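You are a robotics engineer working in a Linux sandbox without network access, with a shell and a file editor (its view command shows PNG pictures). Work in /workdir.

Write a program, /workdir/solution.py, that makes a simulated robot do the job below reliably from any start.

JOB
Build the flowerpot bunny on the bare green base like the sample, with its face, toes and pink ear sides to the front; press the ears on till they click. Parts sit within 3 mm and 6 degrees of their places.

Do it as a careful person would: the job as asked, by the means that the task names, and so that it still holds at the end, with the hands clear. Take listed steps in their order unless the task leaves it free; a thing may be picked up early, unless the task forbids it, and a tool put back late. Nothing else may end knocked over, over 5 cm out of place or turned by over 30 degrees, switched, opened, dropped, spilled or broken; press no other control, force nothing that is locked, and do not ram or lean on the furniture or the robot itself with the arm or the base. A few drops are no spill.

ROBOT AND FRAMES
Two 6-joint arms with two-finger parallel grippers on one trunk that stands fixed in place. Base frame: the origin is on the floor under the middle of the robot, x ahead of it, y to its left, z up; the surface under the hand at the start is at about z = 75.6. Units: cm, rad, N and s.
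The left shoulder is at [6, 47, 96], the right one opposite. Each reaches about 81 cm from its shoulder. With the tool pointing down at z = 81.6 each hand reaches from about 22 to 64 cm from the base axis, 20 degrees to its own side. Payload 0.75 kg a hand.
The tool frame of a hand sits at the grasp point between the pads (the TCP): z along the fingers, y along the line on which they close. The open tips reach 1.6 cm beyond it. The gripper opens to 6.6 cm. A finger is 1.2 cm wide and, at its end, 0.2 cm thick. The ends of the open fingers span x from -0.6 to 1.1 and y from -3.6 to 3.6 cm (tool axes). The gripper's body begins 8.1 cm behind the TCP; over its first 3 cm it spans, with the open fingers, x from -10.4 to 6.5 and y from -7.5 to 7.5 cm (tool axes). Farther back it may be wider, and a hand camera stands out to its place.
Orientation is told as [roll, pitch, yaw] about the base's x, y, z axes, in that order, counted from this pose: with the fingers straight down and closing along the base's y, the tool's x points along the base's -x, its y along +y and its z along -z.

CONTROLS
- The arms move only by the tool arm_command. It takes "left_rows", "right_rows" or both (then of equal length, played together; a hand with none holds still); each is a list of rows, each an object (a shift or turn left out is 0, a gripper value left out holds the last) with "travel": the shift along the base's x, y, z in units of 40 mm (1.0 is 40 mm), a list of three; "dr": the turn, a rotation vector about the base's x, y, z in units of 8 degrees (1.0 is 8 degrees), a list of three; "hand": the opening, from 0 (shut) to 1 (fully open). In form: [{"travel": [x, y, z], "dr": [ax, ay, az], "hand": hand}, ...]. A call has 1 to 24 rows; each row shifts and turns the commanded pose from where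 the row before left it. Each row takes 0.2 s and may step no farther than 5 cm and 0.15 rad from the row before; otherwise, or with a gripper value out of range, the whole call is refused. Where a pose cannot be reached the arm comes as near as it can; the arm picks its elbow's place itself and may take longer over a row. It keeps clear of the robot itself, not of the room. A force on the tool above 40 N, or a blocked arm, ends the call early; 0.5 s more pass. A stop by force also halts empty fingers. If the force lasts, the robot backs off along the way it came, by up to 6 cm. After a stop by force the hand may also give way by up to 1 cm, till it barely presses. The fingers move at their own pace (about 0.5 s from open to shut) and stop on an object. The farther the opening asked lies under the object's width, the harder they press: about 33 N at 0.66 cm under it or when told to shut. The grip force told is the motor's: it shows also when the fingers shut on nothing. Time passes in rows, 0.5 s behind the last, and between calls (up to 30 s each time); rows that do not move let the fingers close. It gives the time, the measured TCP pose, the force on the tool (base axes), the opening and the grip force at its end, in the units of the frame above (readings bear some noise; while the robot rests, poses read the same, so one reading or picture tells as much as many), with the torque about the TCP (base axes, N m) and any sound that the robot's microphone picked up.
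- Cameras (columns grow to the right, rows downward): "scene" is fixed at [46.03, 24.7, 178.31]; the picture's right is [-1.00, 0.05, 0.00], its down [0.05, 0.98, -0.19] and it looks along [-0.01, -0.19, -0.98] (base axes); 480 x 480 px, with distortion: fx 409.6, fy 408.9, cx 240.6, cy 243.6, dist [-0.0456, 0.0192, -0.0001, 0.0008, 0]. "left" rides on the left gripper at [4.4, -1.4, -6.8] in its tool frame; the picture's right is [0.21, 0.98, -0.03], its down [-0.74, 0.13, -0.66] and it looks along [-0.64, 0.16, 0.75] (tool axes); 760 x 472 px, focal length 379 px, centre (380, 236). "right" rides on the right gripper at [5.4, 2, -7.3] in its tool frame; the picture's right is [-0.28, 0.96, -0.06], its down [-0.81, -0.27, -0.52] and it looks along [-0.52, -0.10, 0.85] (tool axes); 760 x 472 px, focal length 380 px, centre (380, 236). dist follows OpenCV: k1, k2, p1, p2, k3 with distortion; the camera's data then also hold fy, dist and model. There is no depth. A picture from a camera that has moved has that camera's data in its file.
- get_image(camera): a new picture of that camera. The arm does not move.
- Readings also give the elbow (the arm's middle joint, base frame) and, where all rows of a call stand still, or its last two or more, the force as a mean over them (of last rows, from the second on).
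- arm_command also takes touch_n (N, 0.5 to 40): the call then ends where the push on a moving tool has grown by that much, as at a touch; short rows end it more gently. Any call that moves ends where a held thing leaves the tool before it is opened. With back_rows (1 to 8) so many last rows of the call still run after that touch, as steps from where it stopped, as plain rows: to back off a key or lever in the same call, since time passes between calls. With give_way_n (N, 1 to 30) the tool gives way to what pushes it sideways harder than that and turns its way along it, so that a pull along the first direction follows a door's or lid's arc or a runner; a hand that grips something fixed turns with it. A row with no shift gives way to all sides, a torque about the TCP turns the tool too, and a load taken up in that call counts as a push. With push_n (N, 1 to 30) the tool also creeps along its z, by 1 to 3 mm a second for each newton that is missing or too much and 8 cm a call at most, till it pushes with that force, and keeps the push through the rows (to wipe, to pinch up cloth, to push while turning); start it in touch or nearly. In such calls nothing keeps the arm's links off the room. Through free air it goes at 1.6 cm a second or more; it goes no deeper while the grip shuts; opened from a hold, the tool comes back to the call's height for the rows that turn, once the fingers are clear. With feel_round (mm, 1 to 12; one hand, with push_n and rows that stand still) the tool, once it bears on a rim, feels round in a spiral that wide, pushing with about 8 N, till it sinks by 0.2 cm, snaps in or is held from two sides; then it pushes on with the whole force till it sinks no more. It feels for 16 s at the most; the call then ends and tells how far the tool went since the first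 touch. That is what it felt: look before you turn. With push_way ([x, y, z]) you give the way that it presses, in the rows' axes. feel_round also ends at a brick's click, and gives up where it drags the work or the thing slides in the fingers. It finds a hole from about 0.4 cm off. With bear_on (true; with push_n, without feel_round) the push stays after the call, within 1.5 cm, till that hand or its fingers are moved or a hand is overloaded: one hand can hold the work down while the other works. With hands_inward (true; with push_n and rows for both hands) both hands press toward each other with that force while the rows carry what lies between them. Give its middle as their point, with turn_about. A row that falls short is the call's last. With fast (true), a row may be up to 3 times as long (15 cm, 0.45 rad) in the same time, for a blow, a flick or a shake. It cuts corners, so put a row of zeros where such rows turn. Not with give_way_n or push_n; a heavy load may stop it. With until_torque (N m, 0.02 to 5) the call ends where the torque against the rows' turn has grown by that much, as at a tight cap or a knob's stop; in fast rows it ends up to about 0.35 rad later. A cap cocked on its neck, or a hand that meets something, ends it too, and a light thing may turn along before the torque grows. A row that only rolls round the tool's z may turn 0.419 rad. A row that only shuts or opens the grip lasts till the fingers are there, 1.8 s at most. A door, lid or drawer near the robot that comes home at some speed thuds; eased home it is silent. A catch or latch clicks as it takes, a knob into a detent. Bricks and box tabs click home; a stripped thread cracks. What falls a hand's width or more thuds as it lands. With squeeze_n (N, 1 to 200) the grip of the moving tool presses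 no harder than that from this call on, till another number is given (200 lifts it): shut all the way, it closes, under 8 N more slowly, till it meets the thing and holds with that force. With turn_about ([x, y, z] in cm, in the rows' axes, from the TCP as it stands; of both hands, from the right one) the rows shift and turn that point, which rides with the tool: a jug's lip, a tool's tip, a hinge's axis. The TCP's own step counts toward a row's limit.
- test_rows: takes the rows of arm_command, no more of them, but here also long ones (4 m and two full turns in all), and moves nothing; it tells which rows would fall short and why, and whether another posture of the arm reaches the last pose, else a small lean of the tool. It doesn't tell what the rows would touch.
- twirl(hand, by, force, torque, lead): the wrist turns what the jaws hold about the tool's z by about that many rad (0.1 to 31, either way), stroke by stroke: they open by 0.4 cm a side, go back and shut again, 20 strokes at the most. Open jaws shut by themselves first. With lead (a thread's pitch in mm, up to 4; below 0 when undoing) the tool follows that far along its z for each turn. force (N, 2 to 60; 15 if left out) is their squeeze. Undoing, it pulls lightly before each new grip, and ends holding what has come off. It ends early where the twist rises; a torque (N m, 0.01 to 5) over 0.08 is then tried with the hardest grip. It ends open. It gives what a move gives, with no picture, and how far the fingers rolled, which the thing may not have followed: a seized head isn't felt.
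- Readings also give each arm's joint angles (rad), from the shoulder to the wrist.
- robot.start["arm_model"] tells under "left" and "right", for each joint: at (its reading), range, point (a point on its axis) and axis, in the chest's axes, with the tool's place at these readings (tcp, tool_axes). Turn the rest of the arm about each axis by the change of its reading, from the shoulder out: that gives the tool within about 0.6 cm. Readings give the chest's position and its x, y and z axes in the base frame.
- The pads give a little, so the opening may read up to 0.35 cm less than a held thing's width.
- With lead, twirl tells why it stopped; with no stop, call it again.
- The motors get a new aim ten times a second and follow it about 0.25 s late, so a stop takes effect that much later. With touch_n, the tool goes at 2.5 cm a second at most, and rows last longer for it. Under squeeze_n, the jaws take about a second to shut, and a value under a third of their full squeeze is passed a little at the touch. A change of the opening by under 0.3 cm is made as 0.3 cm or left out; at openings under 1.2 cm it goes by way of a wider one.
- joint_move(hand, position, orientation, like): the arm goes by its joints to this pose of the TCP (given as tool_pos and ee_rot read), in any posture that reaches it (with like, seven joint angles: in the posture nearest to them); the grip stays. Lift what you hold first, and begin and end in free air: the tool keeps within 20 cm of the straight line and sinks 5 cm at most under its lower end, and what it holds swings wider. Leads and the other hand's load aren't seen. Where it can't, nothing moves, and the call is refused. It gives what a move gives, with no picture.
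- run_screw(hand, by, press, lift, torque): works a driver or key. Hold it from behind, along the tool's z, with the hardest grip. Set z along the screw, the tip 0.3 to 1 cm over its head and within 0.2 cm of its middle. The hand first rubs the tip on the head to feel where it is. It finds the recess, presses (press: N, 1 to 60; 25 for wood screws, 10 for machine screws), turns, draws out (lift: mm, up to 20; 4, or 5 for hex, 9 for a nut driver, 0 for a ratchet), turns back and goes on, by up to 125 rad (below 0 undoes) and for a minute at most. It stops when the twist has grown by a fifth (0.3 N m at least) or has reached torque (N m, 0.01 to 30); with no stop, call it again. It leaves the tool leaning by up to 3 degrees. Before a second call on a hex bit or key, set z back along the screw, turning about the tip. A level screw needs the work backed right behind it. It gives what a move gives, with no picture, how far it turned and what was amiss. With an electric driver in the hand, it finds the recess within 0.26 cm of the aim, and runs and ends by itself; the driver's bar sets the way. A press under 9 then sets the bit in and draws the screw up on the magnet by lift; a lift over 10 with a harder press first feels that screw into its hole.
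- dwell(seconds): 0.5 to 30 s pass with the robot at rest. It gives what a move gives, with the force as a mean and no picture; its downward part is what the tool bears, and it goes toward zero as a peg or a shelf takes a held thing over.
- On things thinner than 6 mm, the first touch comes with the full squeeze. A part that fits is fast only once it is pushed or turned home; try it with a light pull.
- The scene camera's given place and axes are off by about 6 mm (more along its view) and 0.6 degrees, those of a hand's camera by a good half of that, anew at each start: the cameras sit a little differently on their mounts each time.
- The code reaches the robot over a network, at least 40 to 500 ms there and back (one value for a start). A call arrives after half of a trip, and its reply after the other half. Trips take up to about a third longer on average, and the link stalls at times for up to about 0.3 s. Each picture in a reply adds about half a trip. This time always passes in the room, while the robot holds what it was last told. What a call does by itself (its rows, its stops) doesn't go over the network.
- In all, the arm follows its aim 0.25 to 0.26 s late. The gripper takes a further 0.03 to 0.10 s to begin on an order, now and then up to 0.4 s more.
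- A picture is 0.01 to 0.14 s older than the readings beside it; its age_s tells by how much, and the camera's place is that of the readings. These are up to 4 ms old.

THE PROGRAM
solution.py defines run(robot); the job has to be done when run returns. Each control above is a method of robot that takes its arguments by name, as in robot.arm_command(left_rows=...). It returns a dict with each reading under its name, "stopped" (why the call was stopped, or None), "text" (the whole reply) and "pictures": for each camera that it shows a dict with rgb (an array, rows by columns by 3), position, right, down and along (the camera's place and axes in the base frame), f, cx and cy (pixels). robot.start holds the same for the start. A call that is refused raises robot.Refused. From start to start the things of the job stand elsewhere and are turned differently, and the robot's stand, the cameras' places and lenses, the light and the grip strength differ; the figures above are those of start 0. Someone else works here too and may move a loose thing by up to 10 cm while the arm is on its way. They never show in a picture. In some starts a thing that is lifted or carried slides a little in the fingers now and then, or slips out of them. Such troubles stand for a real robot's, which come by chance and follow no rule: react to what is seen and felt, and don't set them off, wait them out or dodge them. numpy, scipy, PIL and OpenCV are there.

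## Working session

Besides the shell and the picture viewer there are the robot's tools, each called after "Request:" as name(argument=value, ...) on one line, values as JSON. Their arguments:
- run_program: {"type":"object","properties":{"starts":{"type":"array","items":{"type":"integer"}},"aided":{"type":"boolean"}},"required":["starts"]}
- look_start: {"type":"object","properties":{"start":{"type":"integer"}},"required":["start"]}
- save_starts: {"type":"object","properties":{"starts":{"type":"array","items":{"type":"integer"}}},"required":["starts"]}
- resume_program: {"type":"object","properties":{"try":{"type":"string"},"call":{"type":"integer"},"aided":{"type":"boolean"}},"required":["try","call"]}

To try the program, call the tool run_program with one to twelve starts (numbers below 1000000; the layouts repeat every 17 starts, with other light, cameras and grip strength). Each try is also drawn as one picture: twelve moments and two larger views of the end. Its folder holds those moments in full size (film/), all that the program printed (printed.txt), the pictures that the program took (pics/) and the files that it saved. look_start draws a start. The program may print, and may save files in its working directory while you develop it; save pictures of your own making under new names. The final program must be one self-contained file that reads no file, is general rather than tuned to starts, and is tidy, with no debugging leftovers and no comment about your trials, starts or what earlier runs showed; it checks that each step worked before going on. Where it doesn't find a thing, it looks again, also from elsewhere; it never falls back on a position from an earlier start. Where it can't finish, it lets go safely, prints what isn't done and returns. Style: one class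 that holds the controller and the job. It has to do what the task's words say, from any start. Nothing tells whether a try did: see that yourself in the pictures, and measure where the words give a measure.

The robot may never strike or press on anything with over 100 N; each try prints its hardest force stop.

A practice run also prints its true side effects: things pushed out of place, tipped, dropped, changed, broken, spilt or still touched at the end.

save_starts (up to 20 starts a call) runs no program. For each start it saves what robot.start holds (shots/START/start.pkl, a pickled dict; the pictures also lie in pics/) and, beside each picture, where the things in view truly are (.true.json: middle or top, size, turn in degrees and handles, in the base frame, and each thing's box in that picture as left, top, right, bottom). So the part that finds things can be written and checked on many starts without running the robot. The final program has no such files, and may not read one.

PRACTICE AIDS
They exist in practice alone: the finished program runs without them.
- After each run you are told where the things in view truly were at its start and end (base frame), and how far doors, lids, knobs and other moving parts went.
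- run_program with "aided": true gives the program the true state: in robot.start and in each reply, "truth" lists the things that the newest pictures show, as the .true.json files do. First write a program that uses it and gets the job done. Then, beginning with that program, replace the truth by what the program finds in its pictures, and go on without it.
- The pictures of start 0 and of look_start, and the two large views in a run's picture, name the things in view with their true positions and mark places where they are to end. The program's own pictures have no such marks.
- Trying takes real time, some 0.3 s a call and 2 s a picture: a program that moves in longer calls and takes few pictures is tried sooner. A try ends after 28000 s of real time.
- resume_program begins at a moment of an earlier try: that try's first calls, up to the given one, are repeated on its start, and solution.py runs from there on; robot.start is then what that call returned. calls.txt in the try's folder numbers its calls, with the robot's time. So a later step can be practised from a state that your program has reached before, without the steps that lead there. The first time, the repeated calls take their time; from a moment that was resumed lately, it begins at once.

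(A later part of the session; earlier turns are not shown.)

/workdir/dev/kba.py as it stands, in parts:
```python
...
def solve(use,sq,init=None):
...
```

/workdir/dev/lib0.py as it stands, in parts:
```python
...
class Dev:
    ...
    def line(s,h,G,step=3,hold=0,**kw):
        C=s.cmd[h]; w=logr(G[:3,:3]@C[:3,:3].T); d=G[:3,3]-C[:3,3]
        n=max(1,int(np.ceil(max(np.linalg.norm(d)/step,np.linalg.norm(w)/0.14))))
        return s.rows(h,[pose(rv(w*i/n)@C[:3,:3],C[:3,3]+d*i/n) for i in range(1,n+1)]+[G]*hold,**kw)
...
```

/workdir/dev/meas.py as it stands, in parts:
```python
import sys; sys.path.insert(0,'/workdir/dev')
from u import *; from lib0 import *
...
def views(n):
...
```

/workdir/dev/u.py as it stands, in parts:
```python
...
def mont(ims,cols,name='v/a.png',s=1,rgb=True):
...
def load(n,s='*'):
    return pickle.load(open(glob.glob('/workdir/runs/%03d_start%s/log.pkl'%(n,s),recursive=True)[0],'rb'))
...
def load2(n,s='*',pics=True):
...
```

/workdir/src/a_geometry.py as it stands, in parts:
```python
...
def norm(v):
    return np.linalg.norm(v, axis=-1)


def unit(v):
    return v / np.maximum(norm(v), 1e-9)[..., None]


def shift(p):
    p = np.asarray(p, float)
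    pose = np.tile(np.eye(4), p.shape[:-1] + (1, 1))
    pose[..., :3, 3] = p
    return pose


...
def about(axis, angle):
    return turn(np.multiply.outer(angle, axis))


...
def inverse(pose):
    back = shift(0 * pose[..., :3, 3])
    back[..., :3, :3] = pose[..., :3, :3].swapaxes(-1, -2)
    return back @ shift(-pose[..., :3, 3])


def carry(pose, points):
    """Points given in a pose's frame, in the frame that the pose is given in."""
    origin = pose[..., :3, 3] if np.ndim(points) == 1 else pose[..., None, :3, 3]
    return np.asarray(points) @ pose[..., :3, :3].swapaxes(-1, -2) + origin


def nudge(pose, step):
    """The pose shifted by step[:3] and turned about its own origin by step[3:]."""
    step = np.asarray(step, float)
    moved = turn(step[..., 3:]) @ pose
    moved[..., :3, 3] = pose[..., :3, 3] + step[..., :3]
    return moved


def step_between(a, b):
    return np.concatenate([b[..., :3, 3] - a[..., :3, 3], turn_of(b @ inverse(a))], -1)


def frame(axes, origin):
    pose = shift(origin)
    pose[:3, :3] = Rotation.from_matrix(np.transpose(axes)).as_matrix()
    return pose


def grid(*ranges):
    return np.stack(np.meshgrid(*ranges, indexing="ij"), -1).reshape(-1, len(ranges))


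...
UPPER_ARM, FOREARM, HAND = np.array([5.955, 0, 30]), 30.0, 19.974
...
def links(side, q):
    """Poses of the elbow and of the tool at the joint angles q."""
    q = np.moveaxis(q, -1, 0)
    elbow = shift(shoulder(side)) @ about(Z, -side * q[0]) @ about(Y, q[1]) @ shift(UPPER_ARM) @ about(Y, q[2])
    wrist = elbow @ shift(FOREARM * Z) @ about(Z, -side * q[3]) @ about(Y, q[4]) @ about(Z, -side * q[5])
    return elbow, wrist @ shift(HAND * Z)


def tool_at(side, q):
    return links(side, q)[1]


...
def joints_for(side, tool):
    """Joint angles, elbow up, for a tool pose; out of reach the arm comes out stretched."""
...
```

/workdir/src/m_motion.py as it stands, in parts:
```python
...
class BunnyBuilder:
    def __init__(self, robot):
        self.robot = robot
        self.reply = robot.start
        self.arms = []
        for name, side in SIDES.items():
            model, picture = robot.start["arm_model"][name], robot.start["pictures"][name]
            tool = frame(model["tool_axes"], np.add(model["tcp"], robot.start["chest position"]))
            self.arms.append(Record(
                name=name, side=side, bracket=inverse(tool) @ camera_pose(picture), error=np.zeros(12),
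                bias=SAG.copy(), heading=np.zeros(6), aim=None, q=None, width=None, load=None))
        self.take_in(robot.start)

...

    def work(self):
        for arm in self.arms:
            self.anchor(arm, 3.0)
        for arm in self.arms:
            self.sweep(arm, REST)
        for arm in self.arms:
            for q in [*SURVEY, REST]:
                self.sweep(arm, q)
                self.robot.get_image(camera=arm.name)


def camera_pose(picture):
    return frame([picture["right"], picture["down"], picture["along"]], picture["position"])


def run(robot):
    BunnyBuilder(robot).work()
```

```bash
cd /workdir && cat > src/c_calibration.py <<'E'

# ---------------------------------------------------------------- calibration

def camera_pose(picture):
    return frame([picture["right"], picture["down"], picture["along"]], picture["position"])


def camera_at(arm, reading, error):
    """The true camera pose; error holds six joint offsets and the camera's slip on its bracket."""
    return tool_at(arm.side, reading + error[..., :6]) @ nudge(arm.bracket, error[..., 6:])


def project(view, points):
    local = carry(inverse(view.camera), points)
    return view.focal * local[..., :2] / np.maximum(local[..., 2:], 1e-3) + view.centre


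def pixel_slopes(view, points):
    """How the pixels of points move as the points move: a 2 x 3 matrix for each."""
    local = carry(inverse(view.camera), points)
    depth = np.maximum(local[:, 2, None, None], 0.5)
    axes = view.camera[:3, :3].T
    return view.focal / depth * (axes[:2] - local[:, :2, None] / depth * axes[2])


def on_level(view, pixels, height):
    """Where the rays through pixels meet a level plane."""
    rays = np.c_[(pixels - view.centre) / view.focal, np.ones(len(pixels))] @ view.camera[:3, :3].T
    return view.camera[:3, 3] + rays * (height - view.camera[2, 3]) / rays[:, 2:]


def table_features(view, height):
    """Pixels and descriptors of features, taken from the picture as it would look from straight above."""
    fine = 14
    chart = np.array([[1 / fine, 0, 20], [0, -1 / fine, 60], [0, 0, height], [0, 0, 1]])
    lens = np.array([[view.focal, 0, view.centre[0]], [0, view.focal, view.centre[1]], [0, 0, 1]])
    warp = lens @ inverse(view.camera)[:3] @ chart
    size = (70 * fine, 120 * fine)
    grey = cv2.GaussianBlur(cv2.cvtColor(view.rgb, cv2.COLOR_RGB2GRAY), (0, 0), 0.7)
    flat = cv2.warpPerspective(grey, warp, size, flags=cv2.WARP_INVERSE_MAP | cv2.INTER_LINEAR,
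                               borderMode=cv2.BORDER_REPLICATE)
    usable = cv2.erode(view.free, np.ones((15, 15)), borderValue=0)
    usable = cv2.warpPerspective(usable, warp, size, flags=cv2.WARP_INVERSE_MAP)
    spots, looks = cv2.SIFT_create(4000, contrastThreshold=0.01).detectAndCompute(flat, usable)
    if not spots:
        return np.zeros((0, 2)), np.zeros((0, 128))
    pixels = np.array([(*spot.pt, 1) for spot in spots]) @ warp.T
    keep = (pixels[:, 2] > 0) & np.array([spot.size < 14 for spot in spots])
    return pixels[keep, :2] / pixels[keep, 2:], unit(np.sqrt(looks[keep]))


def feature_tracks(views, height):
    """Pixels of the features that three or more views share: views x features x 2, NaN where unseen."""
    pixels, looks = zip(*[table_features(view, height) for view in views])
    places = [on_level(view, spots, height) for view, spots in zip(views, pixels)]
    first = np.cumsum([0, *map(len, pixels)])
    pairs = []
    for a, b in itertools.combinations([i for i, spots in enumerate(pixels) if len(spots) > 20], 2):
        unlike = 1 - looks[a] @ looks[b].T
        best, (least, second) = unlike.argmin(1), np.partition(unlike, 1)[:, :2].T
        here = np.flatnonzero((least < 0.65 * second) & (norm(places[a] - places[b][best]) < 12))
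        here = here[unlike[:, best[here]].argmin(0) == here]
        if len(here) >= 14:
            rays = [(pixels[i][k] - views[i].centre) / views[i].focal for i, k in ((a, here), (b, best[here]))]
            agree = cv2.findEssentialMat(*rays, np.eye(3), cv2.RANSAC, 0.999, 1 / views[a].focal)[1]
            if agree is not None and np.count_nonzero(agree) >= 12:
                pairs += [(first[a] + k, first[b] + best[k]) for k in here[agree.ravel() > 0]]
    graph = sparse.coo_matrix((np.ones(len(pairs)), np.reshape(pairs, (-1, 2)).T), shape=(first[-1],) * 2)
    count, track = connected_components(graph, directed=False)
    tracks = np.full((len(views), count, 2), np.nan)
    tracks[np.repeat(range(len(views)), np.diff(first)), track] = np.vstack(pixels)
    sightings = np.isfinite(tracks[..., 0]).sum(0)
    return tracks[:, (sightings >= 3) & (sightings > 0.8 * np.bincount(track))]


def calibrate(arms, views, height):
    """Bundle adjustment of both arms' errors. Corrects the views and returns the features' places."""
    tracks = feature_tracks(views, height)
    seen = np.isfinite(tracks[..., 0])
    points = np.nanmedian([on_level(view, pixels, height) for view, pixels in zip(views, tracks)], 0)
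    spread = np.r_[np.tile(np.repeat([0.02, 0.07, 0.3, 0.005], 3), 2), np.full(6 * len(views), 5e-4)]
    errors = np.zeros(len(spread))
    for lap in range(24):
        misses, by_point, by_camera = [], [], []
        by_error = np.zeros((len(views), 6, len(errors)))
        for i, view in enumerate(views):
            mine = np.zeros((12, len(errors)))
            mine[range(12), np.arange(12) + 12 * (view.arm is arms[1])] = mine[range(6), 24 + 6 * i + np.arange(6)] = 1
            view.camera = camera_at(view.arm, view.reading, mine @ errors)
            varied = camera_at(view.arm, view.reading, mine @ errors + 1e-5 * np.eye(12))
            by_error[i] = step_between(view.camera, varied).T / 1e-5 @ mine
            slopes = pixel_slopes(view, points)
            misses.append(np.nan_to_num(tracks[i] - project(view, points)))
            by_point.append(slopes)
            by_camera.append(np.dstack([-slopes, np.cross(slopes, (points - view.camera[:3, 3])[:, None])]))
        trust = seen / np.hypot(1, norm(misses) / max(0.5, 30 * 0.7 ** lap))
        weight = trust[..., None, None] / 0.3
        misses, by_point, by_camera = weight * np.expand_dims(misses, 3), weight * by_point, weight * by_camera
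        level = 1.0 if lap < 4 else 0.0
        give = np.linalg.inv((by_point.swapaxes(2, 3) @ by_point).sum(0) + np.diag([0.01, 0.01, 0.01 + level]))
        pull = (by_point.swapaxes(2, 3) @ misses).sum(0) + level * ((height - points) * Z)[..., None]
        coupling = np.dstack(by_point.swapaxes(2, 3) @ by_camera) @ np.vstack(by_error)
        stiffness = (by_error.swapaxes(1, 2) @ (by_camera.swapaxes(2, 3) @ by_camera).sum(1) @ by_error).sum(0)
        stiffness += np.diag(spread ** -2) - np.vstack(coupling).T @ np.vstack(give @ coupling)
        force = (by_error.swapaxes(1, 2) @ (by_camera.swapaxes(2, 3) @ misses).sum(1)).sum(0)
        force -= (errors / spread ** 2)[:, None] + np.vstack(coupling).T @ np.vstack(give @ pull)
        change = np.linalg.solve(stiffness, force)
        errors += change[:, 0]
        points += np.clip(give @ (pull - coupling @ change), -10, 10)[..., 0]
    arms[0].error, arms[1].error = errors[:24].reshape(2, 12)
    print('cal', tracks.shape, (trust > .7).sum(1), errors[:24].round(3), np.sqrt(np.diag(np.linalg.inv(stiffness)))[[6,7,8,18,19,20]].round(3), errors[24:].std())  # DEV
    return points[(trust > 0.7).sum(0) >= 4]

E
python3 - <<'E'
s=open('/workdir/src/m_motion.py').read()
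i=s.index('def camera_pose'); j=s.index('def run(')
open('/workdir/src/m_motion.py','w').write(s[:i]+s[j:])
E
cat > dev/t_cal.py <<'E'
import sys,time; sys.path.insert(0,'dev')
from u import *
for f in sorted(glob.glob('src/*.py')): exec(compile(open(f).read(),f,'exec'))
np.set_printoptions(precision=3,suppress=True,linewidth=250)
RUNS=[(14,4),(14,13)]+[(15,s) for s in (102,103,104,105,107,108,109,110,111,112,113,114)]
def survey(n,s):
    L=load2(n,s); b=BunnyBuilder(Record(start=L[0][2])); V=[]
    for nm,k,r in L[1:]:
        for h,p in r['pictures'].items():
            a=b.arms[h=='right']; C=camera_pose(p)
            V.append(Record(arm=a,rgb=p['rgb'],camera=C,focal=p['f'],centre=np.array([p['cx'],p['cy']])-.5,reading=joints_for(a.side,C@inverse(a.bracket)),free=np.ones((472,760),np.uint8)))
    return b,V,L
if __name__=='__main__':
  for n,s in RUNS[int(sys.argv[1])::2]:
    b,V,L=survey(n,s); t=time.time(); P=calibrate(b.arms,V,75.6)
    z=P[:,2]; m=z[np.argmax((abs(z[:,None]-z)<.06).sum(1))]; on=abs(z-m)<.15
    print(s,'t %.0f'%(time.time()-t),len(P),on.sum(),np.median(z[on]).round(3),L[0][2]['truth'][0]['foot_top_z'][0],np.linalg.lstsq(np.c_[P[on,:2],np.ones(on.sum())],z[on])[0][:2]*1e3)
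    pickle.dump(([a.error for a in b.arms],[v.camera for v in V],P),open(f'dev/cal_{s}.pkl','wb'))
E
export OMP_NUM_THREADS=1 OPENBLAS_NUM_THREADS=1; (python3 dev/t_cal.py 0 > /tmp/0.txt 2>&1 & python3 dev/t_cal.py 1 > /tmp/1.txt 2>&1; wait); cat /tmp/0.txt /tmp/1.txt | tr -s ' '
```

```text
cal (26, 590, 2) [ 34 7 33 77 51 125 54 140 118 110 69 94 12 83 59 28 79 36 115 123 110 154 79 35 79 62] [-0.009 0.001 0.003 0.041 -0.047 0.008 -0.171 -0.286 -0.256 -0.001 0.004 0. 0.002 0.004 -0. -0.027 -0.018 0.031 -0.806 0.075 0.051 -0.002 -0.001 -0. ] [0.015 0.026 0.021 0.015 0.022 0.02 ] 0.00024427570064831385
4 t 12 194 51 75.504 75.6 [-1.216 1.688]
cal (26, 506, 2) [ 37 21 63 49 55 94 90 120 119 63 55 45 23 39 33 39 51 17 95 122 137 86 58 51 35 12] [ 0.011 -0.003 -0.002 0.015 -0.014 0.027 0.357 -0.264 -0.728 0.002 0. 0. -0.004 0. -0.002 -0.047 0.066 0.045 0.296 0.531 -0.646 -0.001 -0.001 -0. ] [0.014 0.03 0.02 0.017 0.028 0.021] 0.0002566373742452552
102 t 12 153 43 75.465 75.6 [3.315 2.506]
cal (26, 636, 2) [ 40 17 36 31 63 127 124 170 138 77 37 20 12 114 71 83 49 38 141 149 139 153 86 68 53 81] [-0.009 -0.002 0.004 0.035 0.013 -0.065 -0.032 -0.078 0.119 -0.002 -0.004 0. -0.01 -0.001 0.001 0.019 0.028 0.002 -0.089 0.065 -0.122 -0.003 0.001 -0. ] [0.013 0.029 0.021 0.012 0.029 0.019] 0.0002670007982353493
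104 t 13 207 55 76.506 76.4 [ 2.141 -1.315]
cal (26, 864, 2) [ 68 42 46 88 61 155 134 286 183 265 96 142 46 87 42 43 73 91 160 243 139 196 64 71 52 35] [ 0.015 0.004 0.002 -0.054 0.043 0.014 0.095 0.244 0.134 0.004 -0.003 -0. -0.003 -0.001 0.001 0.022 0.034 -0.012 0.135 0.075 -0.324 -0. -0.001 -0. ] [0.013 0.028 0.018 0.013 0.026 0.018] 0.00048352734869169984
107 t 15 283 60 75.074 75.2 [ 1.022 -2.826]
cal (26, 640, 2) [ 45 19 51 104 68 159 133 160 163 123 56 55 23 53 53 11 84 44 102 111 94 108 70 35 61 35] [-0.007 -0.005 -0. 0.038 -0.007 -0.049 0.152 0.118 -0.132 -0.002 -0.002 -0. 0.003 -0.004 -0.003 -0.029 0.02 0.034 0.185 0.307 -0.279 0.005 -0.005 -0. ] [0.013 0.029 0.019 0.016 0.029 0.019] 0.0004039132522661674
109 t 14 189 42 75.446 75.2 [ 1.908 -1.007]
cal (26, 526, 2) [ 47 29 43 22 34 114 110 112 106 68 65 37 27 46 18 46 65 31 101 63 112 100 84 67 41 42] [-0.011 0.005 0.005 -0.008 0.012 0.058 -0.053 -0.262 -0.334 0.008 -0.002 0. 0.031 0.009 -0. -0.049 -0.046 0.067 -0.296 0.379 -0.135 0.003 -0.005 -0. ] [0.016 0.026 0.022 0.015 0.028 0.021] 0.0002291606513319387
111 t 13 144 49 75.752 76.1 [-2.806 -0.299]
cal (26, 557, 2) [ 53 26 55 49 62 148 95 119 120 65 60 56 35 72 36 62 62 31 111 76 106 100 52 67 41 48] [ 0.012 0.002 0.008 -0.015 -0.031 -0.003 0.374 0.009 -0.509 0.001 -0.004 -0. -0.011 0.003 0.002 0.01 0.014 -0.015 -0.511 0.12 0.262 0.003 -0.003 -0. ] [0.014 0.026 0.021 0.014 0.022 0.021] 0.0006864559131131531
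113 t 11 154 54 74.866 75.1 [-0.887 -0.822]
cal (26, 546, 2) [ 26 24 9 33 42 120 103 117 118 107 27 73 35 74 51 26 58 37 112 110 121 95 58 33 49 50] [ 0.006 0.001 -0.005 -0.003 0.005 -0.015 0.116 0.065 0.201 -0.005 0.003 -0. 0.013 0.006 -0.007 -0.055 0.035 -0.033 0.572 -0.057 -0.747 -0.008 0.004 0. ] [0.015 0.028 0.02 0.013 0.032 0.018] 0.0003665039001060916
13 t 12 146 16 76.74 76.8 [1.95 1.982]
cal (26, 410, 2) [ 36 33 7 86 14 53 56 123 62 88 0 44 12 47 23 22 55 38 85 78 63 60 41 27 14 26] [ 0.003 0.011 -0.015 -0.04 0.031 -0.051 -0.292 0.2 -0.18 0.001 -0.001 0. 0.014 -0.004 0.012 -0.013 -0.048 0.03 -0.208 0.103 0.566 0.005 0.001 -0. ] [0.016 0.026 0.025 0.016 0.027 0.024] 0.0002851365086096309
103 t 13 92 16 75.154 75.1 [4.968 0.42 ]
cal (26, 439, 2) [ 26 21 54 31 45 110 72 106 117 55 50 30 21 36 18 34 51 25 74 86 94 83 49 50 17 16] [-0.006 -0.014 0.005 0.039 0.01 -0.055 0.2 0.218 -0.149 -0.003 -0.002 -0. -0.021 -0.011 -0.003 0.047 0.052 0.089 -0.308 -0.036 0.185 0. -0.002 0. ] [0.013 0.029 0.021 0.014 0.026 0.021] 0.00048096711956663595
105 t 12 119 40 77.146 76.6 [ 5.146 -1.528]
cal (26, 662, 2) [ 36 24 42 72 49 126 118 168 125 119 86 78 28 96 81 49 51 38 143 120 136 124 100 67 102 68] [-0. -0.013 -0.001 0.012 0.002 -0.003 -0.009 0.158 0.135 -0.005 0.003 -0. -0.022 -0.013 -0.001 0.054 0.029 0.061 -0.052 -0.09 -0.176 0.006 0.002 0. ] [0.014 0.023 0.02 0.013 0.029 0.02 ] 0.00034711777467700254
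108 t 13 226 87 75.664 75.1 [ 6.692 -0.543]
cal (26, 469, 2) [ 36 31 61 29 59 153 119 111 116 66 74 28 21 32 14 55 55 15 57 64 130 77 54 45 19 16] [-0.003 -0.003 0. 0.016 0.004 -0.085 -0.139 -0.095 0.252 0.004 0.002 0.001 0.015 0. 0.002 -0.06 0.013 -0.002 0.479 0.299 -0.476 -0.004 -0.004 -0. ] [0.016 0.026 0.022 0.016 0.03 0.021] 0.0003750449770373364
110 t 12 152 33 76.094 76.2 [3.333 2.769]
cal (26, 550, 2) [ 40 30 56 26 34 152 146 184 139 64 60 35 25 42 37 42 74 11 82 82 152 106 84 40 43 17] [ 0.016 0.014 -0.006 -0.036 -0.011 -0.026 0.016 0.182 0.579 -0.003 -0.001 -0. 0.007 0.013 -0.006 -0.041 0.012 0.023 0.087 0.281 -0.067 -0.001 0.005 -0. ] [0.014 0.028 0.022 0.018 0.028 0.024] 0.00047083253628388
112 t 12 179 69 75.743 76.2 [-1.893 -1.582]
cal (26, 518, 2) [ 45 21 36 44 42 143 159 91 148 58 34 39 20 45 20 54 83 36 83 72 137 118 68 34 27 12] [ 0.002 0.004 -0.004 0. -0.003 0.012 -0.401 0.052 0.074 0.001 0.002 0. 0.017 0.004 0.001 -0.059 -0.007 0.028 0.373 0.339 -0.55 0. 0.003 -0. ] [0.014 0.024 0.021 0.014 0.029 0.021] 0.0002526311051251694
114 t 13 145 29 76.349 76.6 [1.391 0.771]
```

```bash
cd /workdir && cat > /tmp/a.py <<'E'
import sys; sys.path.insert(0,'dev')
from meas import *
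ims=[]
def crop(v,p,r,n=250):
    c=(inv(v['C'])@np.r_[p,1])[:3]; u=c[:2]/c[2]*v['f']+[379.5,235.5]; s=n/2/(r*v['f']/c[2])
    return cv2.warpAffine(v['rgb'],np.array([[-s,0,n/2+s*u[0]],[0,-s,n/2+s*u[1]]]),(n,n),flags=cv2.INTER_CUBIC)
V,st=views(11); V2,_=views(12)
print([(v['tag'],v['h'][0]) for v in V+V2])
for v in V+V2:
    t=v['tag']
    if 'show' in t: ims.append(crop(v,(v['T']['left']@[0.3,0,1.2 if 'ear' not in t else 2.5,1])[:3],3.4))
print(len(ims))
mont(ims[:36],6)
E
python3 /tmp/a.py | cut -c1-1800
```

```text
[('clay pot above', 'l'), ('clay pot at', 'l'), ('clay pot shut', 'l'), ('clay pot lifted', 'l'), ('clay pot show', 'r'), ('clay pot show', 'r'), ('clay pot show', 'r'), ('clay pot show', 'r'), ('clay pot show', 'r'), ('clay pot after', 'l'), ('head above', 'l'), ('head at', 'l'), ('head shut', 'l'), ('head lifted', 'l'), ('head show', 'r'), ('head show', 'r'), ('head show', 'r'), ('head show', 'r'), ('head show', 'r'), ('head after', 'l'), ('paw above', 'l'), ('paw at', 'l'), ('paw shut', 'l'), ('paw lifted', 'l'), ('paw show', 'r'), ('paw show', 'r'), ('paw show', 'r'), ('paw show', 'r'), ('paw show', 'r'), ('paw after', 'l'), ('ear above', 'l'), ('ear at', 'l'), ('ear shut', 'l'), ('ear lifted', 'l'), ('ear show', 'r'), ('ear show', 'r'), ('ear show', 'r'), ('ear show', 'r'), ('ear show', 'r'), ('ear after', 'l'), ('carrot above', 'l'), ('carrot at', 'l'), ('carrot shut', 'l'), ('carrot lifted', 'l'), ('carrot show', 'r'), ('carrot show', 'r'), ('carrot show', 'r'), ('carrot show', 'r'), ('carrot show', 'r'), ('carrot after', 'l'), ('ruff above', 'l'), ('gripper', 'r'), ('gripper', 'r'), ('gripper', 'r'), ('gripper', 'r'), ('gripper', 'r'), ('gripper', 'r'), ('gripper', 'r'), ('fingers', 'r'), ('fingers', 'r'), ('fingers', 'r'), ('fingers', 'r'), ('fingers',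 'r'), ('sample', 'r'), ('sample', 'r'), ('sample', 'r'), ('sample', 'r')]
25
```

View /workdir/v/a.png

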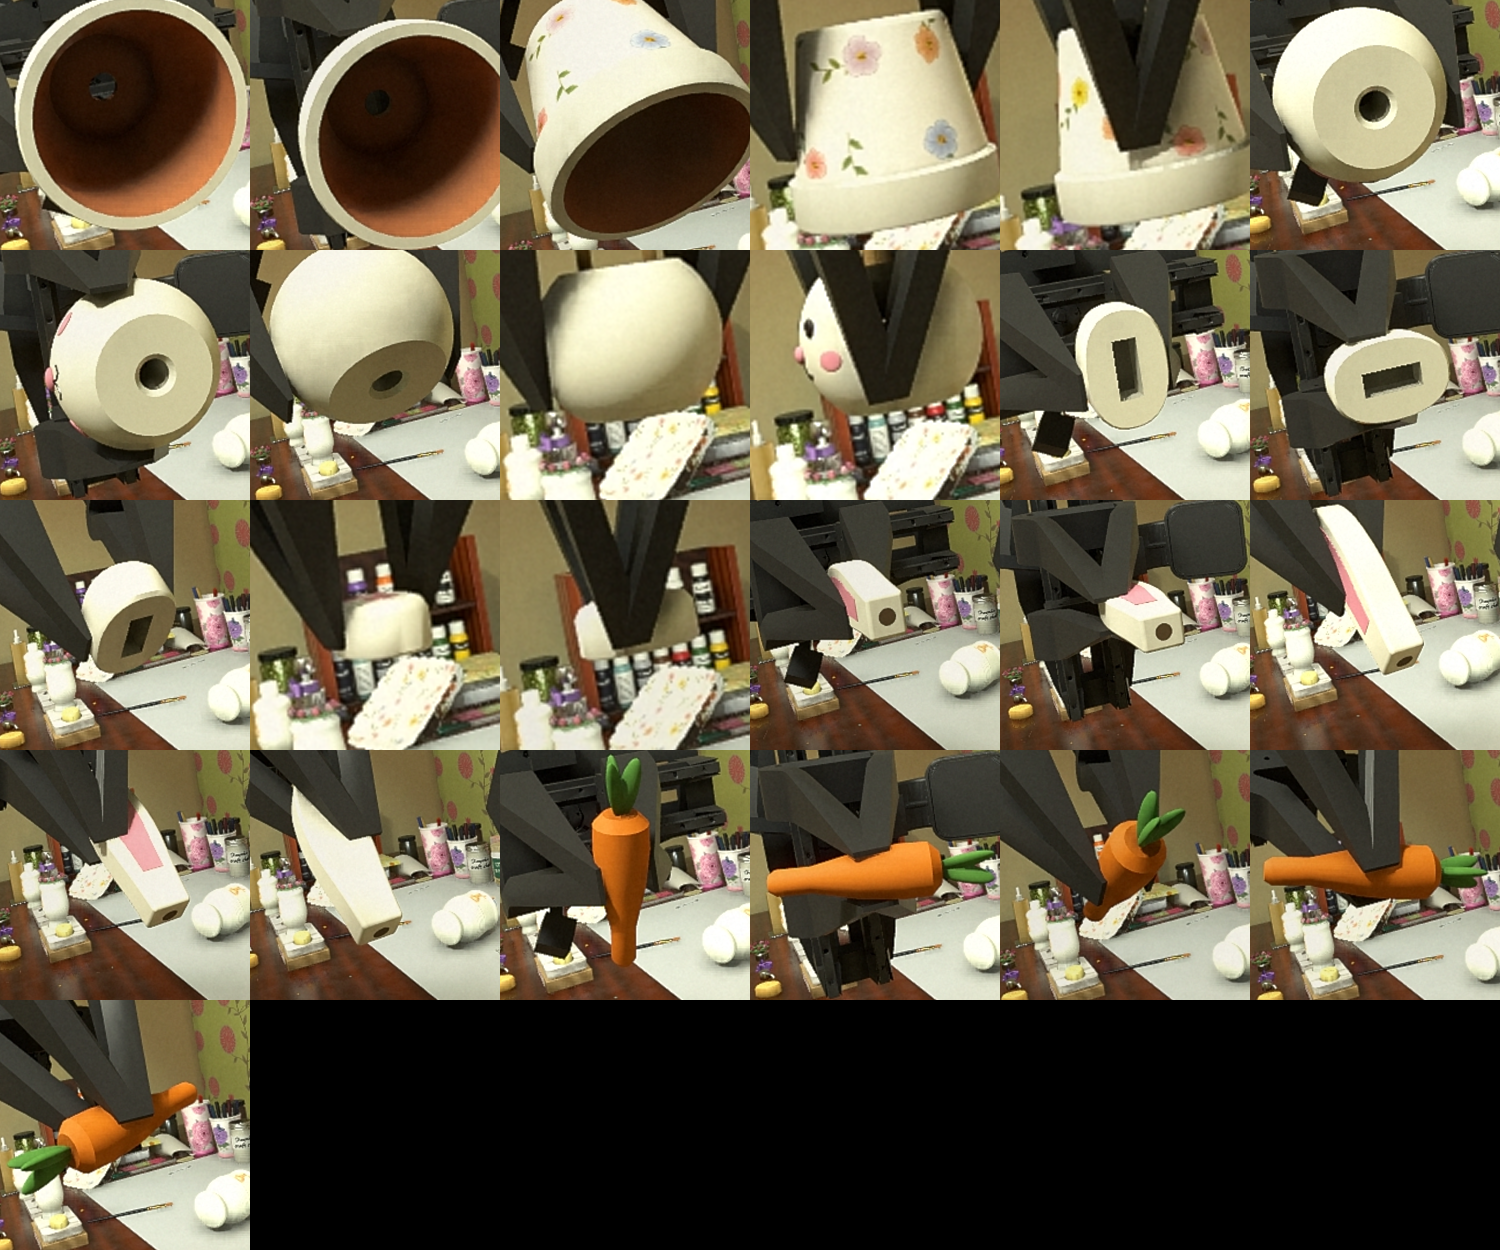

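```bash
cd /workdir && cat > /tmp/a.py <<'E'
import sys; sys.path.insert(0,'dev')
from meas import *
ims=[]
def crop(v,p,r,n=375):
    c=(inv(v['C'])@np.r_[p,1])[:3]; u=c[:2]/c[2]*v['f']+[379.5,235.5]; s=n/2/(r*v['f']/c[2])
    return cv2.warpAffine(v['rgb'],np.array([[-s,0,n/2+s*u[0]],[0,-s,n/2+s*u[1]]]),(n,n),flags=cv2.INTER_CUBIC)
V,st=views(11); V+=views(12)[0]; g=lambda t:[v for v in V if v['tag']==t]
ims.append(crop(g('ruff above')[0],[44,-8.7,77.1],3))
ims.append(crop(g('paw at')[0],(g('paw at')[0]['T']['left']@[0,0,1,1])[:3],2.3))
for v in g('sample')[:3]: ims.append(crop(v,[40.5,-21.1,91],5))
for v in g('sample')[:3]: ims.append(crop(v,[39.7,-21.1,82],7.5))
ims.append(crop(g('ear at')[0],(g('ear at')[0]['T']['left']@[0,0,2.5,1])[:3],3))
W=views(6)[0]; W.sort(key=lambda v:np.linalg.norm(v['C'][:3,3]-[37.7,17.4,78]))
W=views(6)[0]; ims.append(crop(W[10],[35,17.2,78],2.6)); ims.append(crop(W[30],[38.9,17.5,85],1.6)); ims.append(crop(g('head at')[0],[46,24.3,80],2.8))
mont(ims[:36],4)
E
python3 /tmp/a.py | cut -c1-1800
```

```text
(no output)
```

View /workdir/v/a.png

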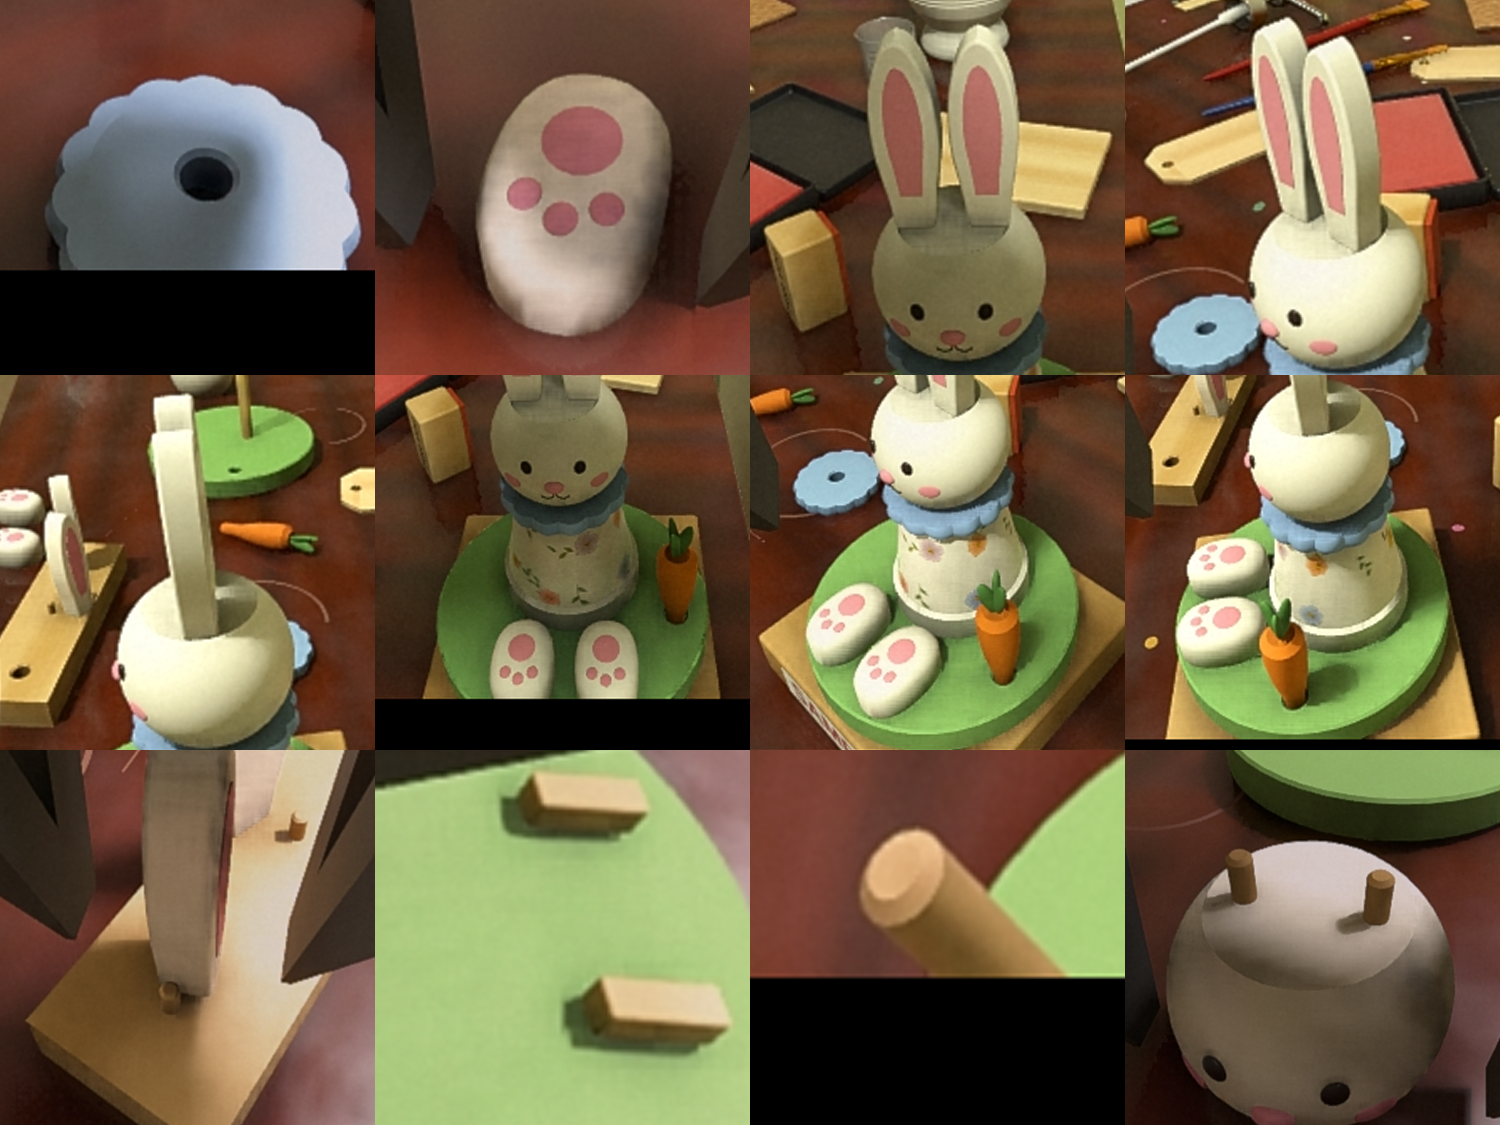

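```bash
cd /workdir && cat > src/d_models.py <<'E'

# ---------------------------------------------------------------- shapes of the things
# A thing is a set of convex pieces. Its origin lies under its middle and its front faces -y.

WHITE, GREEN, BLUE, ORANGE = (235, 228, 215), (140, 185, 100), (155, 185, 225), (230, 130, 50)
WOOD, PINK, DARK, LEAF = (200, 155, 95), (220, 140, 160), (35, 30, 28), (70, 125, 50)
SOFT_BOX = grid([-1, 1], [-1, 1])


def loft(rings, at=(0, 0, 0), section=None):
    """Corner points of a stack of rings, each given as (height, radius) or (height, x radius, y radius)."""
    section = about(Z, np.arange(40) * np.pi / 20)[:, :2, 0] if section is None else section
    return np.vstack([np.c_[section * ring[1:], np.full(len(section), ring[0])] for ring in rings]) + at


def bead(radii, pose):
    return carry(pose, loft([(np.cos(a), np.sin(a)) for a in np.linspace(0.15, np.pi - 0.15, 8)])[::2] * radii)


def spot(radius, at):
    return loft([(-1 / 200, radius), (1 / 200, radius)], at)


def plate(outline, front, back):
    """Corner points of an upright plate whose outline is given as (height, half width)."""
    return np.array([(side * half, y, z) for z, half in outline for side in (-1, 1) for y in (front, back)])


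def mirrored(colour, points):
    return [(colour, points), (colour, points * [-1, 1, 1])]


def on_face(radii, swing, rise, depth):
    return bead(radii, shift(1.86 * Z) @ about(Z, swing) @ about(X, -rise) @ shift(-depth * Y))


PIECES = {
    "base": [(GREEN, loft([(0, 5.50), (1.10, 5.50), (1.18, 5.42)])),
             (WOOD, loft([(1.18, 0.36), (9.12, 0.36), (9.25, 0.26)], (0, 1.25, 0))),
             *mirrored(WOOD, loft([(1.18, 0.25, 0.75), (1.70, 0.25, 0.75), (1.95, 0.18, 0.68)],
                                  (1.58, -2.85, 0), SOFT_BOX)),
             (DARK, spot(0.41, (4.20, -0.70, 1.18)))],
    "paw": [(WHITE, loft([(0, 1.14, 1.65), (0.70, 1.14, 1.65), (1.05, 1.08, 1.57), (1.28, 0.96, 1.40),
                          (1.40, 0.78, 1.15)])),
            (PINK, spot(0.50, (0, 0.35, 1.41))), (PINK, spot(0.20, (0, -0.77, 1.41))),
            *mirrored(PINK, spot(0.20, (0.47, -0.53, 1.41)))],
    "pot": [(WHITE, loft([(0, 2.70), (1.00, 2.70)])), (WHITE, loft([(1.00, 2.50), (4.95, 1.82)])),
            (DARK, spot(0.43, (0, 0, 4.95)))],
    "ruff": [(BLUE, loft([(0, 2.36), (0.88, 2.36)])), (DARK, spot(0.43, (0, 0, 0.88)))],
    "head": [(WHITE, loft([(1.86 + 2.42 * np.sin(a), 2.42 * np.cos(a)) for a in np.linspace(-0.877, 0.900, 14)])),
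             *mirrored(WOOD, loft([(3.76, 0.185), (4.47, 0.185), (4.55, 0.12)], (1.00, 0, 0))),
             *mirrored(DARK, on_face((0.20, 0.10, 0.26), 0.42, 0.15, 2.40)),
             *mirrored(PINK, on_face((0.36, 0.08, 0.30), 0.75, -0.20, 2.40)),
             (PINK, on_face((0.33, 0.18, 0.24), 0, -0.15, 2.42))],
    "ear": [(WHITE, plate([(0, 0.47), (1, 0.66), (2, 0.82), (3, 0.87), (4, 0.77), (4.60, 0.62), (5.20, 0.37),
                           (5.55, 0.10)], -0.45, 0.45)),
            (PINK, plate([(1.20, 0.33), (2, 0.48), (3, 0.54), (4, 0.44), (4.70, 0.25), (5.00, 0.05)], -0.47, -0.46))],
    "carrot": [(ORANGE, loft([(0, 0.26), (0.12, 0.36), (1.20, 0.36)])),
               (ORANGE, loft([(1.20, 0.36), (2.20, 0.56), (3.80, 0.76), (4.55, 0.74), (4.85, 0.45)]))],
    "holder": [(WOOD, loft([(0, 6.20, 1.90), (1.55, 6.20, 1.90)], section=SOFT_BOX))],
    "plinth": [(WOOD, loft([(0, 5.75, 5.75), (2.70, 5.75, 5.75)], section=SOFT_BOX))],
}
FINGER = np.array([
    (-0.10, 0.00, 1.60), (0.90, 0.00, 1.60), (-0.10, 0.15, 1.60), (0.90, 0.15, 1.60),
    (-0.85, 0.12, 0), (1.10, 0.12, 0), (-0.80, 0.90, 0), (1.05, 0.90, 0),
    (-2.20, 0.45, -3), (1.60, 0.45, -3), (-2.00, 2.30, -3), (1.50, 2.30, -3),
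    (-3.30, 0.75, -6), (2.60, 0.75, -6), (-3.00, 2.70, -6), (2.40, 2.70, -6)])

E
cat > src/e_vision.py <<'E'

def tint(rgb):
    """A colour as redness, yellowness and a weak term for its lightness."""
    red, green, blue = np.moveaxis(np.asarray(rgb, np.float32), -1, 0)
    top = np.maximum(np.maximum(red, green), blue) + 20
    return np.stack([(red - green) / top, ((red + green) / 2 - blue) / top, 0.17 * np.log(top / 255)], -1)


def shape_of(pieces):
    """The edges of convex pieces with the faces beside them, and the planes that bound each piece."""
    edges, hulls, first = [], [], 0
    for index, (colour, points) in enumerate(pieces):
        hull = ConvexHull(points)
        face, corner = np.nonzero(hull.neighbors > np.arange(len(hull.neighbors))[:, None])
        normals = hull.equations[np.c_[face, hull.neighbors[face, corner]], :3]
        ends = hull.simplices[face[:, None], (corner[:, None] + [1, 2]) % 3] + first
        bend = (normals[:, 0] * normals[:, 1]).sum(1)
        sharp = (bend < 0.8) & (hull.volume > 0.3)
        edges.append([a[bend < 0.99999] for a in (ends, normals, sharp, np.full(len(face), index))])
        planes = hull.equations[np.unique(np.round(hull.equations[:, :3] * 5), axis=0, return_index=True)[1]]
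        hulls.append(Record(planes=planes, points=points, middle=points.mean(0),
                            radius=norm(points - points.mean(0)).max()))
        first += len(points)
    ends, normals, sharp, piece = map(np.concatenate, zip(*edges))
    return Record(points=np.vstack([points for _, points in pieces]), ends=ends, normals=normals, sharp=sharp,
                  piece=piece, hulls=hulls, tints=tint([colour for colour, _ in pieces]))


SHAPES = {kind: shape_of(pieces) for kind, pieces in PIECES.items()}
JAWS = [shape_of([(DARK, FINGER * [1, side, 1])]) for side in (1, -1)]
PALM = shape_of([(DARK, grid([-3.3, 2.6], [-7.5, 7.5], [-10, -6.5])), (DARK, grid([-3.5, 2], [-3, 3], [-23, -10])),
                 (DARK, grid([-11.7, -3.5], [-2.3, 2.3], [-13.5, -9.2]))])
SLEEVE = shape_of([(DARK, grid([-3, 3], [-3, 3], [-3, FOREARM]))])


# ---------------------------------------------------------------- fitting shapes to pictures

def arm_blockers(arm, q, width):
    """What of an arm can stand in a camera's way, as (shape, pose, margin)."""
    elbow, tool = links(arm.side, q)
    jaws = [(jaw, tool @ shift(side * width / 2 * Y), 0.12) for jaw, side in zip(JAWS, (1, -1))]
    return jaws + [(PALM, tool, 0.0), (SLEEVE, elbow, 0.0)]


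def free_pixels(view):
    free = np.ones(view.rgb.shape[:2], np.uint8)
    for shape, pose, _ in view.blockers:
        for hull in shape.hulls:
            points = carry(pose, hull.points)
            points = points[carry(inverse(view.camera), points)[:, 2] > 0.5]
            if len(points) > 2:
                cv2.fillConvexPoly(free, cv2.convexHull(project(view, points).astype(np.int32)), 0)
    return cv2.erode(free, np.ones((9, 9)))


def hidden(eye, points, blockers, owners=None):
    """Which points the blockers hide from the eye; owners names the first blocker's piece that each lies on."""
    lost = np.zeros(len(points), bool)
    for rank, (shape, pose, margin) in enumerate(blockers):
        back = np.linalg.inv(pose)
        start, stops = carry(back, eye), carry(back, points)
        rays = unit(stops - start)
        for index, hull in enumerate(shape.hulls):
            near = ~lost & (norm(hull.middle - start) ** 2 - (rays @ (hull.middle - start)) ** 2
                            < (hull.radius + margin) ** 2)
            if rank == 0 and owners is not None:
                near &= owners != index
            if near.any():
                here = hull.planes[:, :3] @ start + hull.planes[:, 3] - margin
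                slope = (stops[near] - start) @ hull.planes[:, :3].T + 1e-12
                crossing = -here / slope
                lost[near] = np.where(slope < 0, crossing, 0).max(1) < np.where(slope > 0, crossing, 1).min(1)
    return lost


def outline(view, shape, pose, blockers, spacing=3.0):
    """Visible points on a shape's edges, with their pixels and the outward direction in the picture."""
    eye = view.camera[:3, 3]
    sight = carry(np.linalg.inv(pose), eye) - shape.points[shape.ends[:, 0]]
    facing = np.einsum("efk,ek->ef", shape.normals, sight) > 0
    rim = facing[:, 0] != facing[:, 1]
    edge = np.flatnonzero(rim | (facing[:, 0] & shape.sharp))
    corners = carry(pose, shape.points)[shape.ends[edge]]
    along = project(view, corners[:, 1]) - project(view, corners[:, 0])
    reach = np.r_[0, np.cumsum(np.minimum(norm(along), 600))]
    which, part = np.divmod(np.interp(np.arange(0.5, reach[-1], spacing), reach, range(len(reach))), 1)
    which = which.astype(int)
    points = corners[which, 0] + part[:, None] * (corners[which, 1] - corners[which, 0])
    pixels = project(view, points)
    keep = (abs(pixels - view.centre) < view.centre - 4).all(1) & ((points - eye) @ view.camera[:3, 2] > 1)
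    keep[keep] = ~hidden(eye, points[keep], [(shape, pose, -0.03), *blockers], shape.piece[edge[which[keep]]])
    edge, points, across = edge[which[keep]], points[keep], unit(along[which[keep], ::-1] * [1, -1])
    slope = np.einsum("ni,nik->nk", across, pixel_slopes(view, points))
    middles = carry(pose, [hull.middle for hull in shape.hulls])[shape.piece[edge]]
    outward = np.sign(((points - middles) * slope).sum(1))[:, None]
    return Record(points=points, pixels=pixels[keep], across=across * outward, slope=slope * outward,
                  edge=edge, part=part[keep],  # DEV
                  rim=rim[edge], piece=shape.piece[edge], tint=shape.tints[shape.piece[edge]])


def edges_near(view, line, reach):
    """The likeliest edges across each outline point: their distances in pixels, their worth and their polarity."""
    steps = np.arange(-reach - 4, reach + 4.1, 0.5)
    spots = (line.pixels[:, None] + steps[:, None] * line.across[:, None]).astype(np.float32)
    aside = (1.2 * line.across[:, None, ::-1] * [1, -1]).astype(np.float32)
    strips = [cv2.remap(view.rgb, spots + k * aside, None, cv2.INTER_LINEAR, borderMode=cv2.BORDER_REPLICATE)
              * view.arm.balance for k in (-1, 0, 1)]
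    colours = sum(strips) / 3
    jump = norm(ndimage.gaussian_filter1d(colours, 1.3, axis=1, order=1)) * 2
    drift = norm(ndimage.gaussian_filter1d(strips[2] - strips[0], 1.3, axis=1)) / 2.4
    tints = tint(colours)
    unlike = norm(tints - line.tint[:, None])
    inner, outer = unlike[:, :-8], unlike[:, 8:]
    before, peak, after = jump[:, 3:-5], jump[:, 4:-4], jump[:, 5:-3]
    faint = 1.5 + 0.025 * colours[:, 4:-4].max(2)
    worth = ((peak > before) & (peak >= after)) * peak ** 2 / (peak ** 2 + faint ** 2 + 4 * drift[:, 4:-4] ** 2)
    worth *= np.where(line.rim[:, None], np.exp(-2 * inner ** 2) * (0.55 + 0.45 * np.tanh((outer - inner) / 0.1)),
                      0.5 * np.exp(-8 * np.maximum(inner, outer) ** 2))
    offset = steps[4:-4] + 0.25 * (after - before) / np.maximum(2 * peak - before - after, 1e-3)
    polarity = np.tanh((tints[:, :-8, 2] - tints[:, 8:, 2]) / 0.2)
    best = np.argsort(-worth, 1)[:, :2 + int(reach) // 5]
    return [np.take_along_axis(a, best, 1) for a in (np.clip(offset, -99, 99), worth, polarity)]


def settle(design, offsets, worth, prior, steps, widths):
    """Moves trial steps onto the edges by soft assignment; returns the best step and each edge's share in it."""
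    for width in widths:
        width = np.reshape(width, (-1, 1, 1))
        match = worth * np.exp(-0.5 * ((offsets - (steps @ design.T)[..., None]) / width) ** 2)
        share = match / (match.sum(2, keepdims=True) + 0.15) / np.maximum(width, 1) ** 2
        stiffness = (design.T * share.sum(2)[:, None]) @ design + np.eye(len(prior))
        steps = np.linalg.solve(stiffness, ((share * offsets).sum(2) @ design - prior)[..., None])[..., 0]
    best = np.argmax(np.log(match.sum(2) + 0.15).sum(1) - 2 * ((steps + prior) ** 2).sum(1))
    return steps[best], match[best], stiffness[best]


def leeway(pose, pivot, spreads):
    """Steps in a thing's own axes for shifts along and turns about the axes of a pivot pose."""
    local = inverse(pose) @ pivot
    axes = local[:3, :3]
    return np.block([[axes, np.cross(local[:3, 3], axes.T).T], [0 * axes, axes]]) * spreads

E
cat > src/n_seeing.py <<'E'
E
python3 - <<'E'
s=open('/workdir/src/m_motion.py').read()
i=s.index('    def work(self)')
open('/workdir/src/m_motion.py','w').write(s[:i].replace("width=None, load=None))","width=None, load=None,\n                balance=np.ones(3, np.float32)))"))
E
cat > dev/env.py <<'E'
import sys,time; sys.path.insert(0,'/workdir/dev')
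from u import *
for f in sorted(glob.glob('/workdir/src/[a-l]*.py')): exec(compile(open(f).read(),f,'exec'))
open('/tmp/cls.py','w').write(''.join(open(f).read() for f in sorted(glob.glob('/workdir/src/[m-z]*.py'))))
exec(compile(open('/tmp/cls.py').read(),'/tmp/cls.py','exec'))
np.set_printoptions(precision=3,suppress=True,linewidth=250)
RUNS=[(14,4),(14,13)]+[(15,s) for s in (102,103,104,105,107,108,109,110,111,112,113,114)]
def overlay(v,lines,centre,r,n=300,label=''):
    u=project(v,np.array(centre)[None])[0]; s=n/2/(r*v.focal/max(1,carry(inverse(v.camera),np.array(centre))[2]))
    im=cv2.warpAffine(v.rgb,np.array([[-s,0,n/2+s*u[0]],[0,-s,n/2+s*u[1]]]),(n,n),flags=cv2.INTER_CUBIC)
    for l in lines:
        for k,p in enumerate(l.pixels):
            g=getattr(l,'good',None)
            cv2.circle(im,tuple(np.round((n/2-s*(p-u))*8).astype(int).tolist()),8,(0,255,255) if g is None or g[k] else (255,0,255),-1,cv2.LINE_AA,3)
    return cv2.putText(im,label,(3,13),0,.45,(255,255,0),1,cv2.LINE_AA)
E
cat > /tmp/a.py <<'E'
exec(open('dev/env.py').read())
ims=[]
for n,s in RUNS[:3]:
    L=load2(n,s); b=BunnyBuilder(Record(start=L[0][2])); E,C,P=pickle.load(open(f'dev/cal_{s}.pkl','rb'))
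    for a,e in zip(b.arms,E):
        ps=[r['pictures'][a.name] for nm,k,r in L[1:] if a.name in r['pictures']]
        v=Record(rgb=np.clip(np.mean([p['rgb'] for p in ps],0)*1.6,0,255).astype(np.uint8),camera=nudge(a.bracket,e[6:]),focal=ps[0]['f'],centre=np.array([379.5,235.5]))
        im=v.rgb.copy()
        for j,sd in zip(JAWS,(1,-1)):
            l=outline(v,j,shift(3.3*sd*Y),[],6)
            for p,r in zip(l.pixels,l.rim): cv2.circle(im,tuple(map(int,p.round())),1,(0,255,255) if r else (255,0,0),-1)
        ims.append(im)
mont(ims[:4],2)
E
python3 /tmp/a.py
```

```text
(no output)
```

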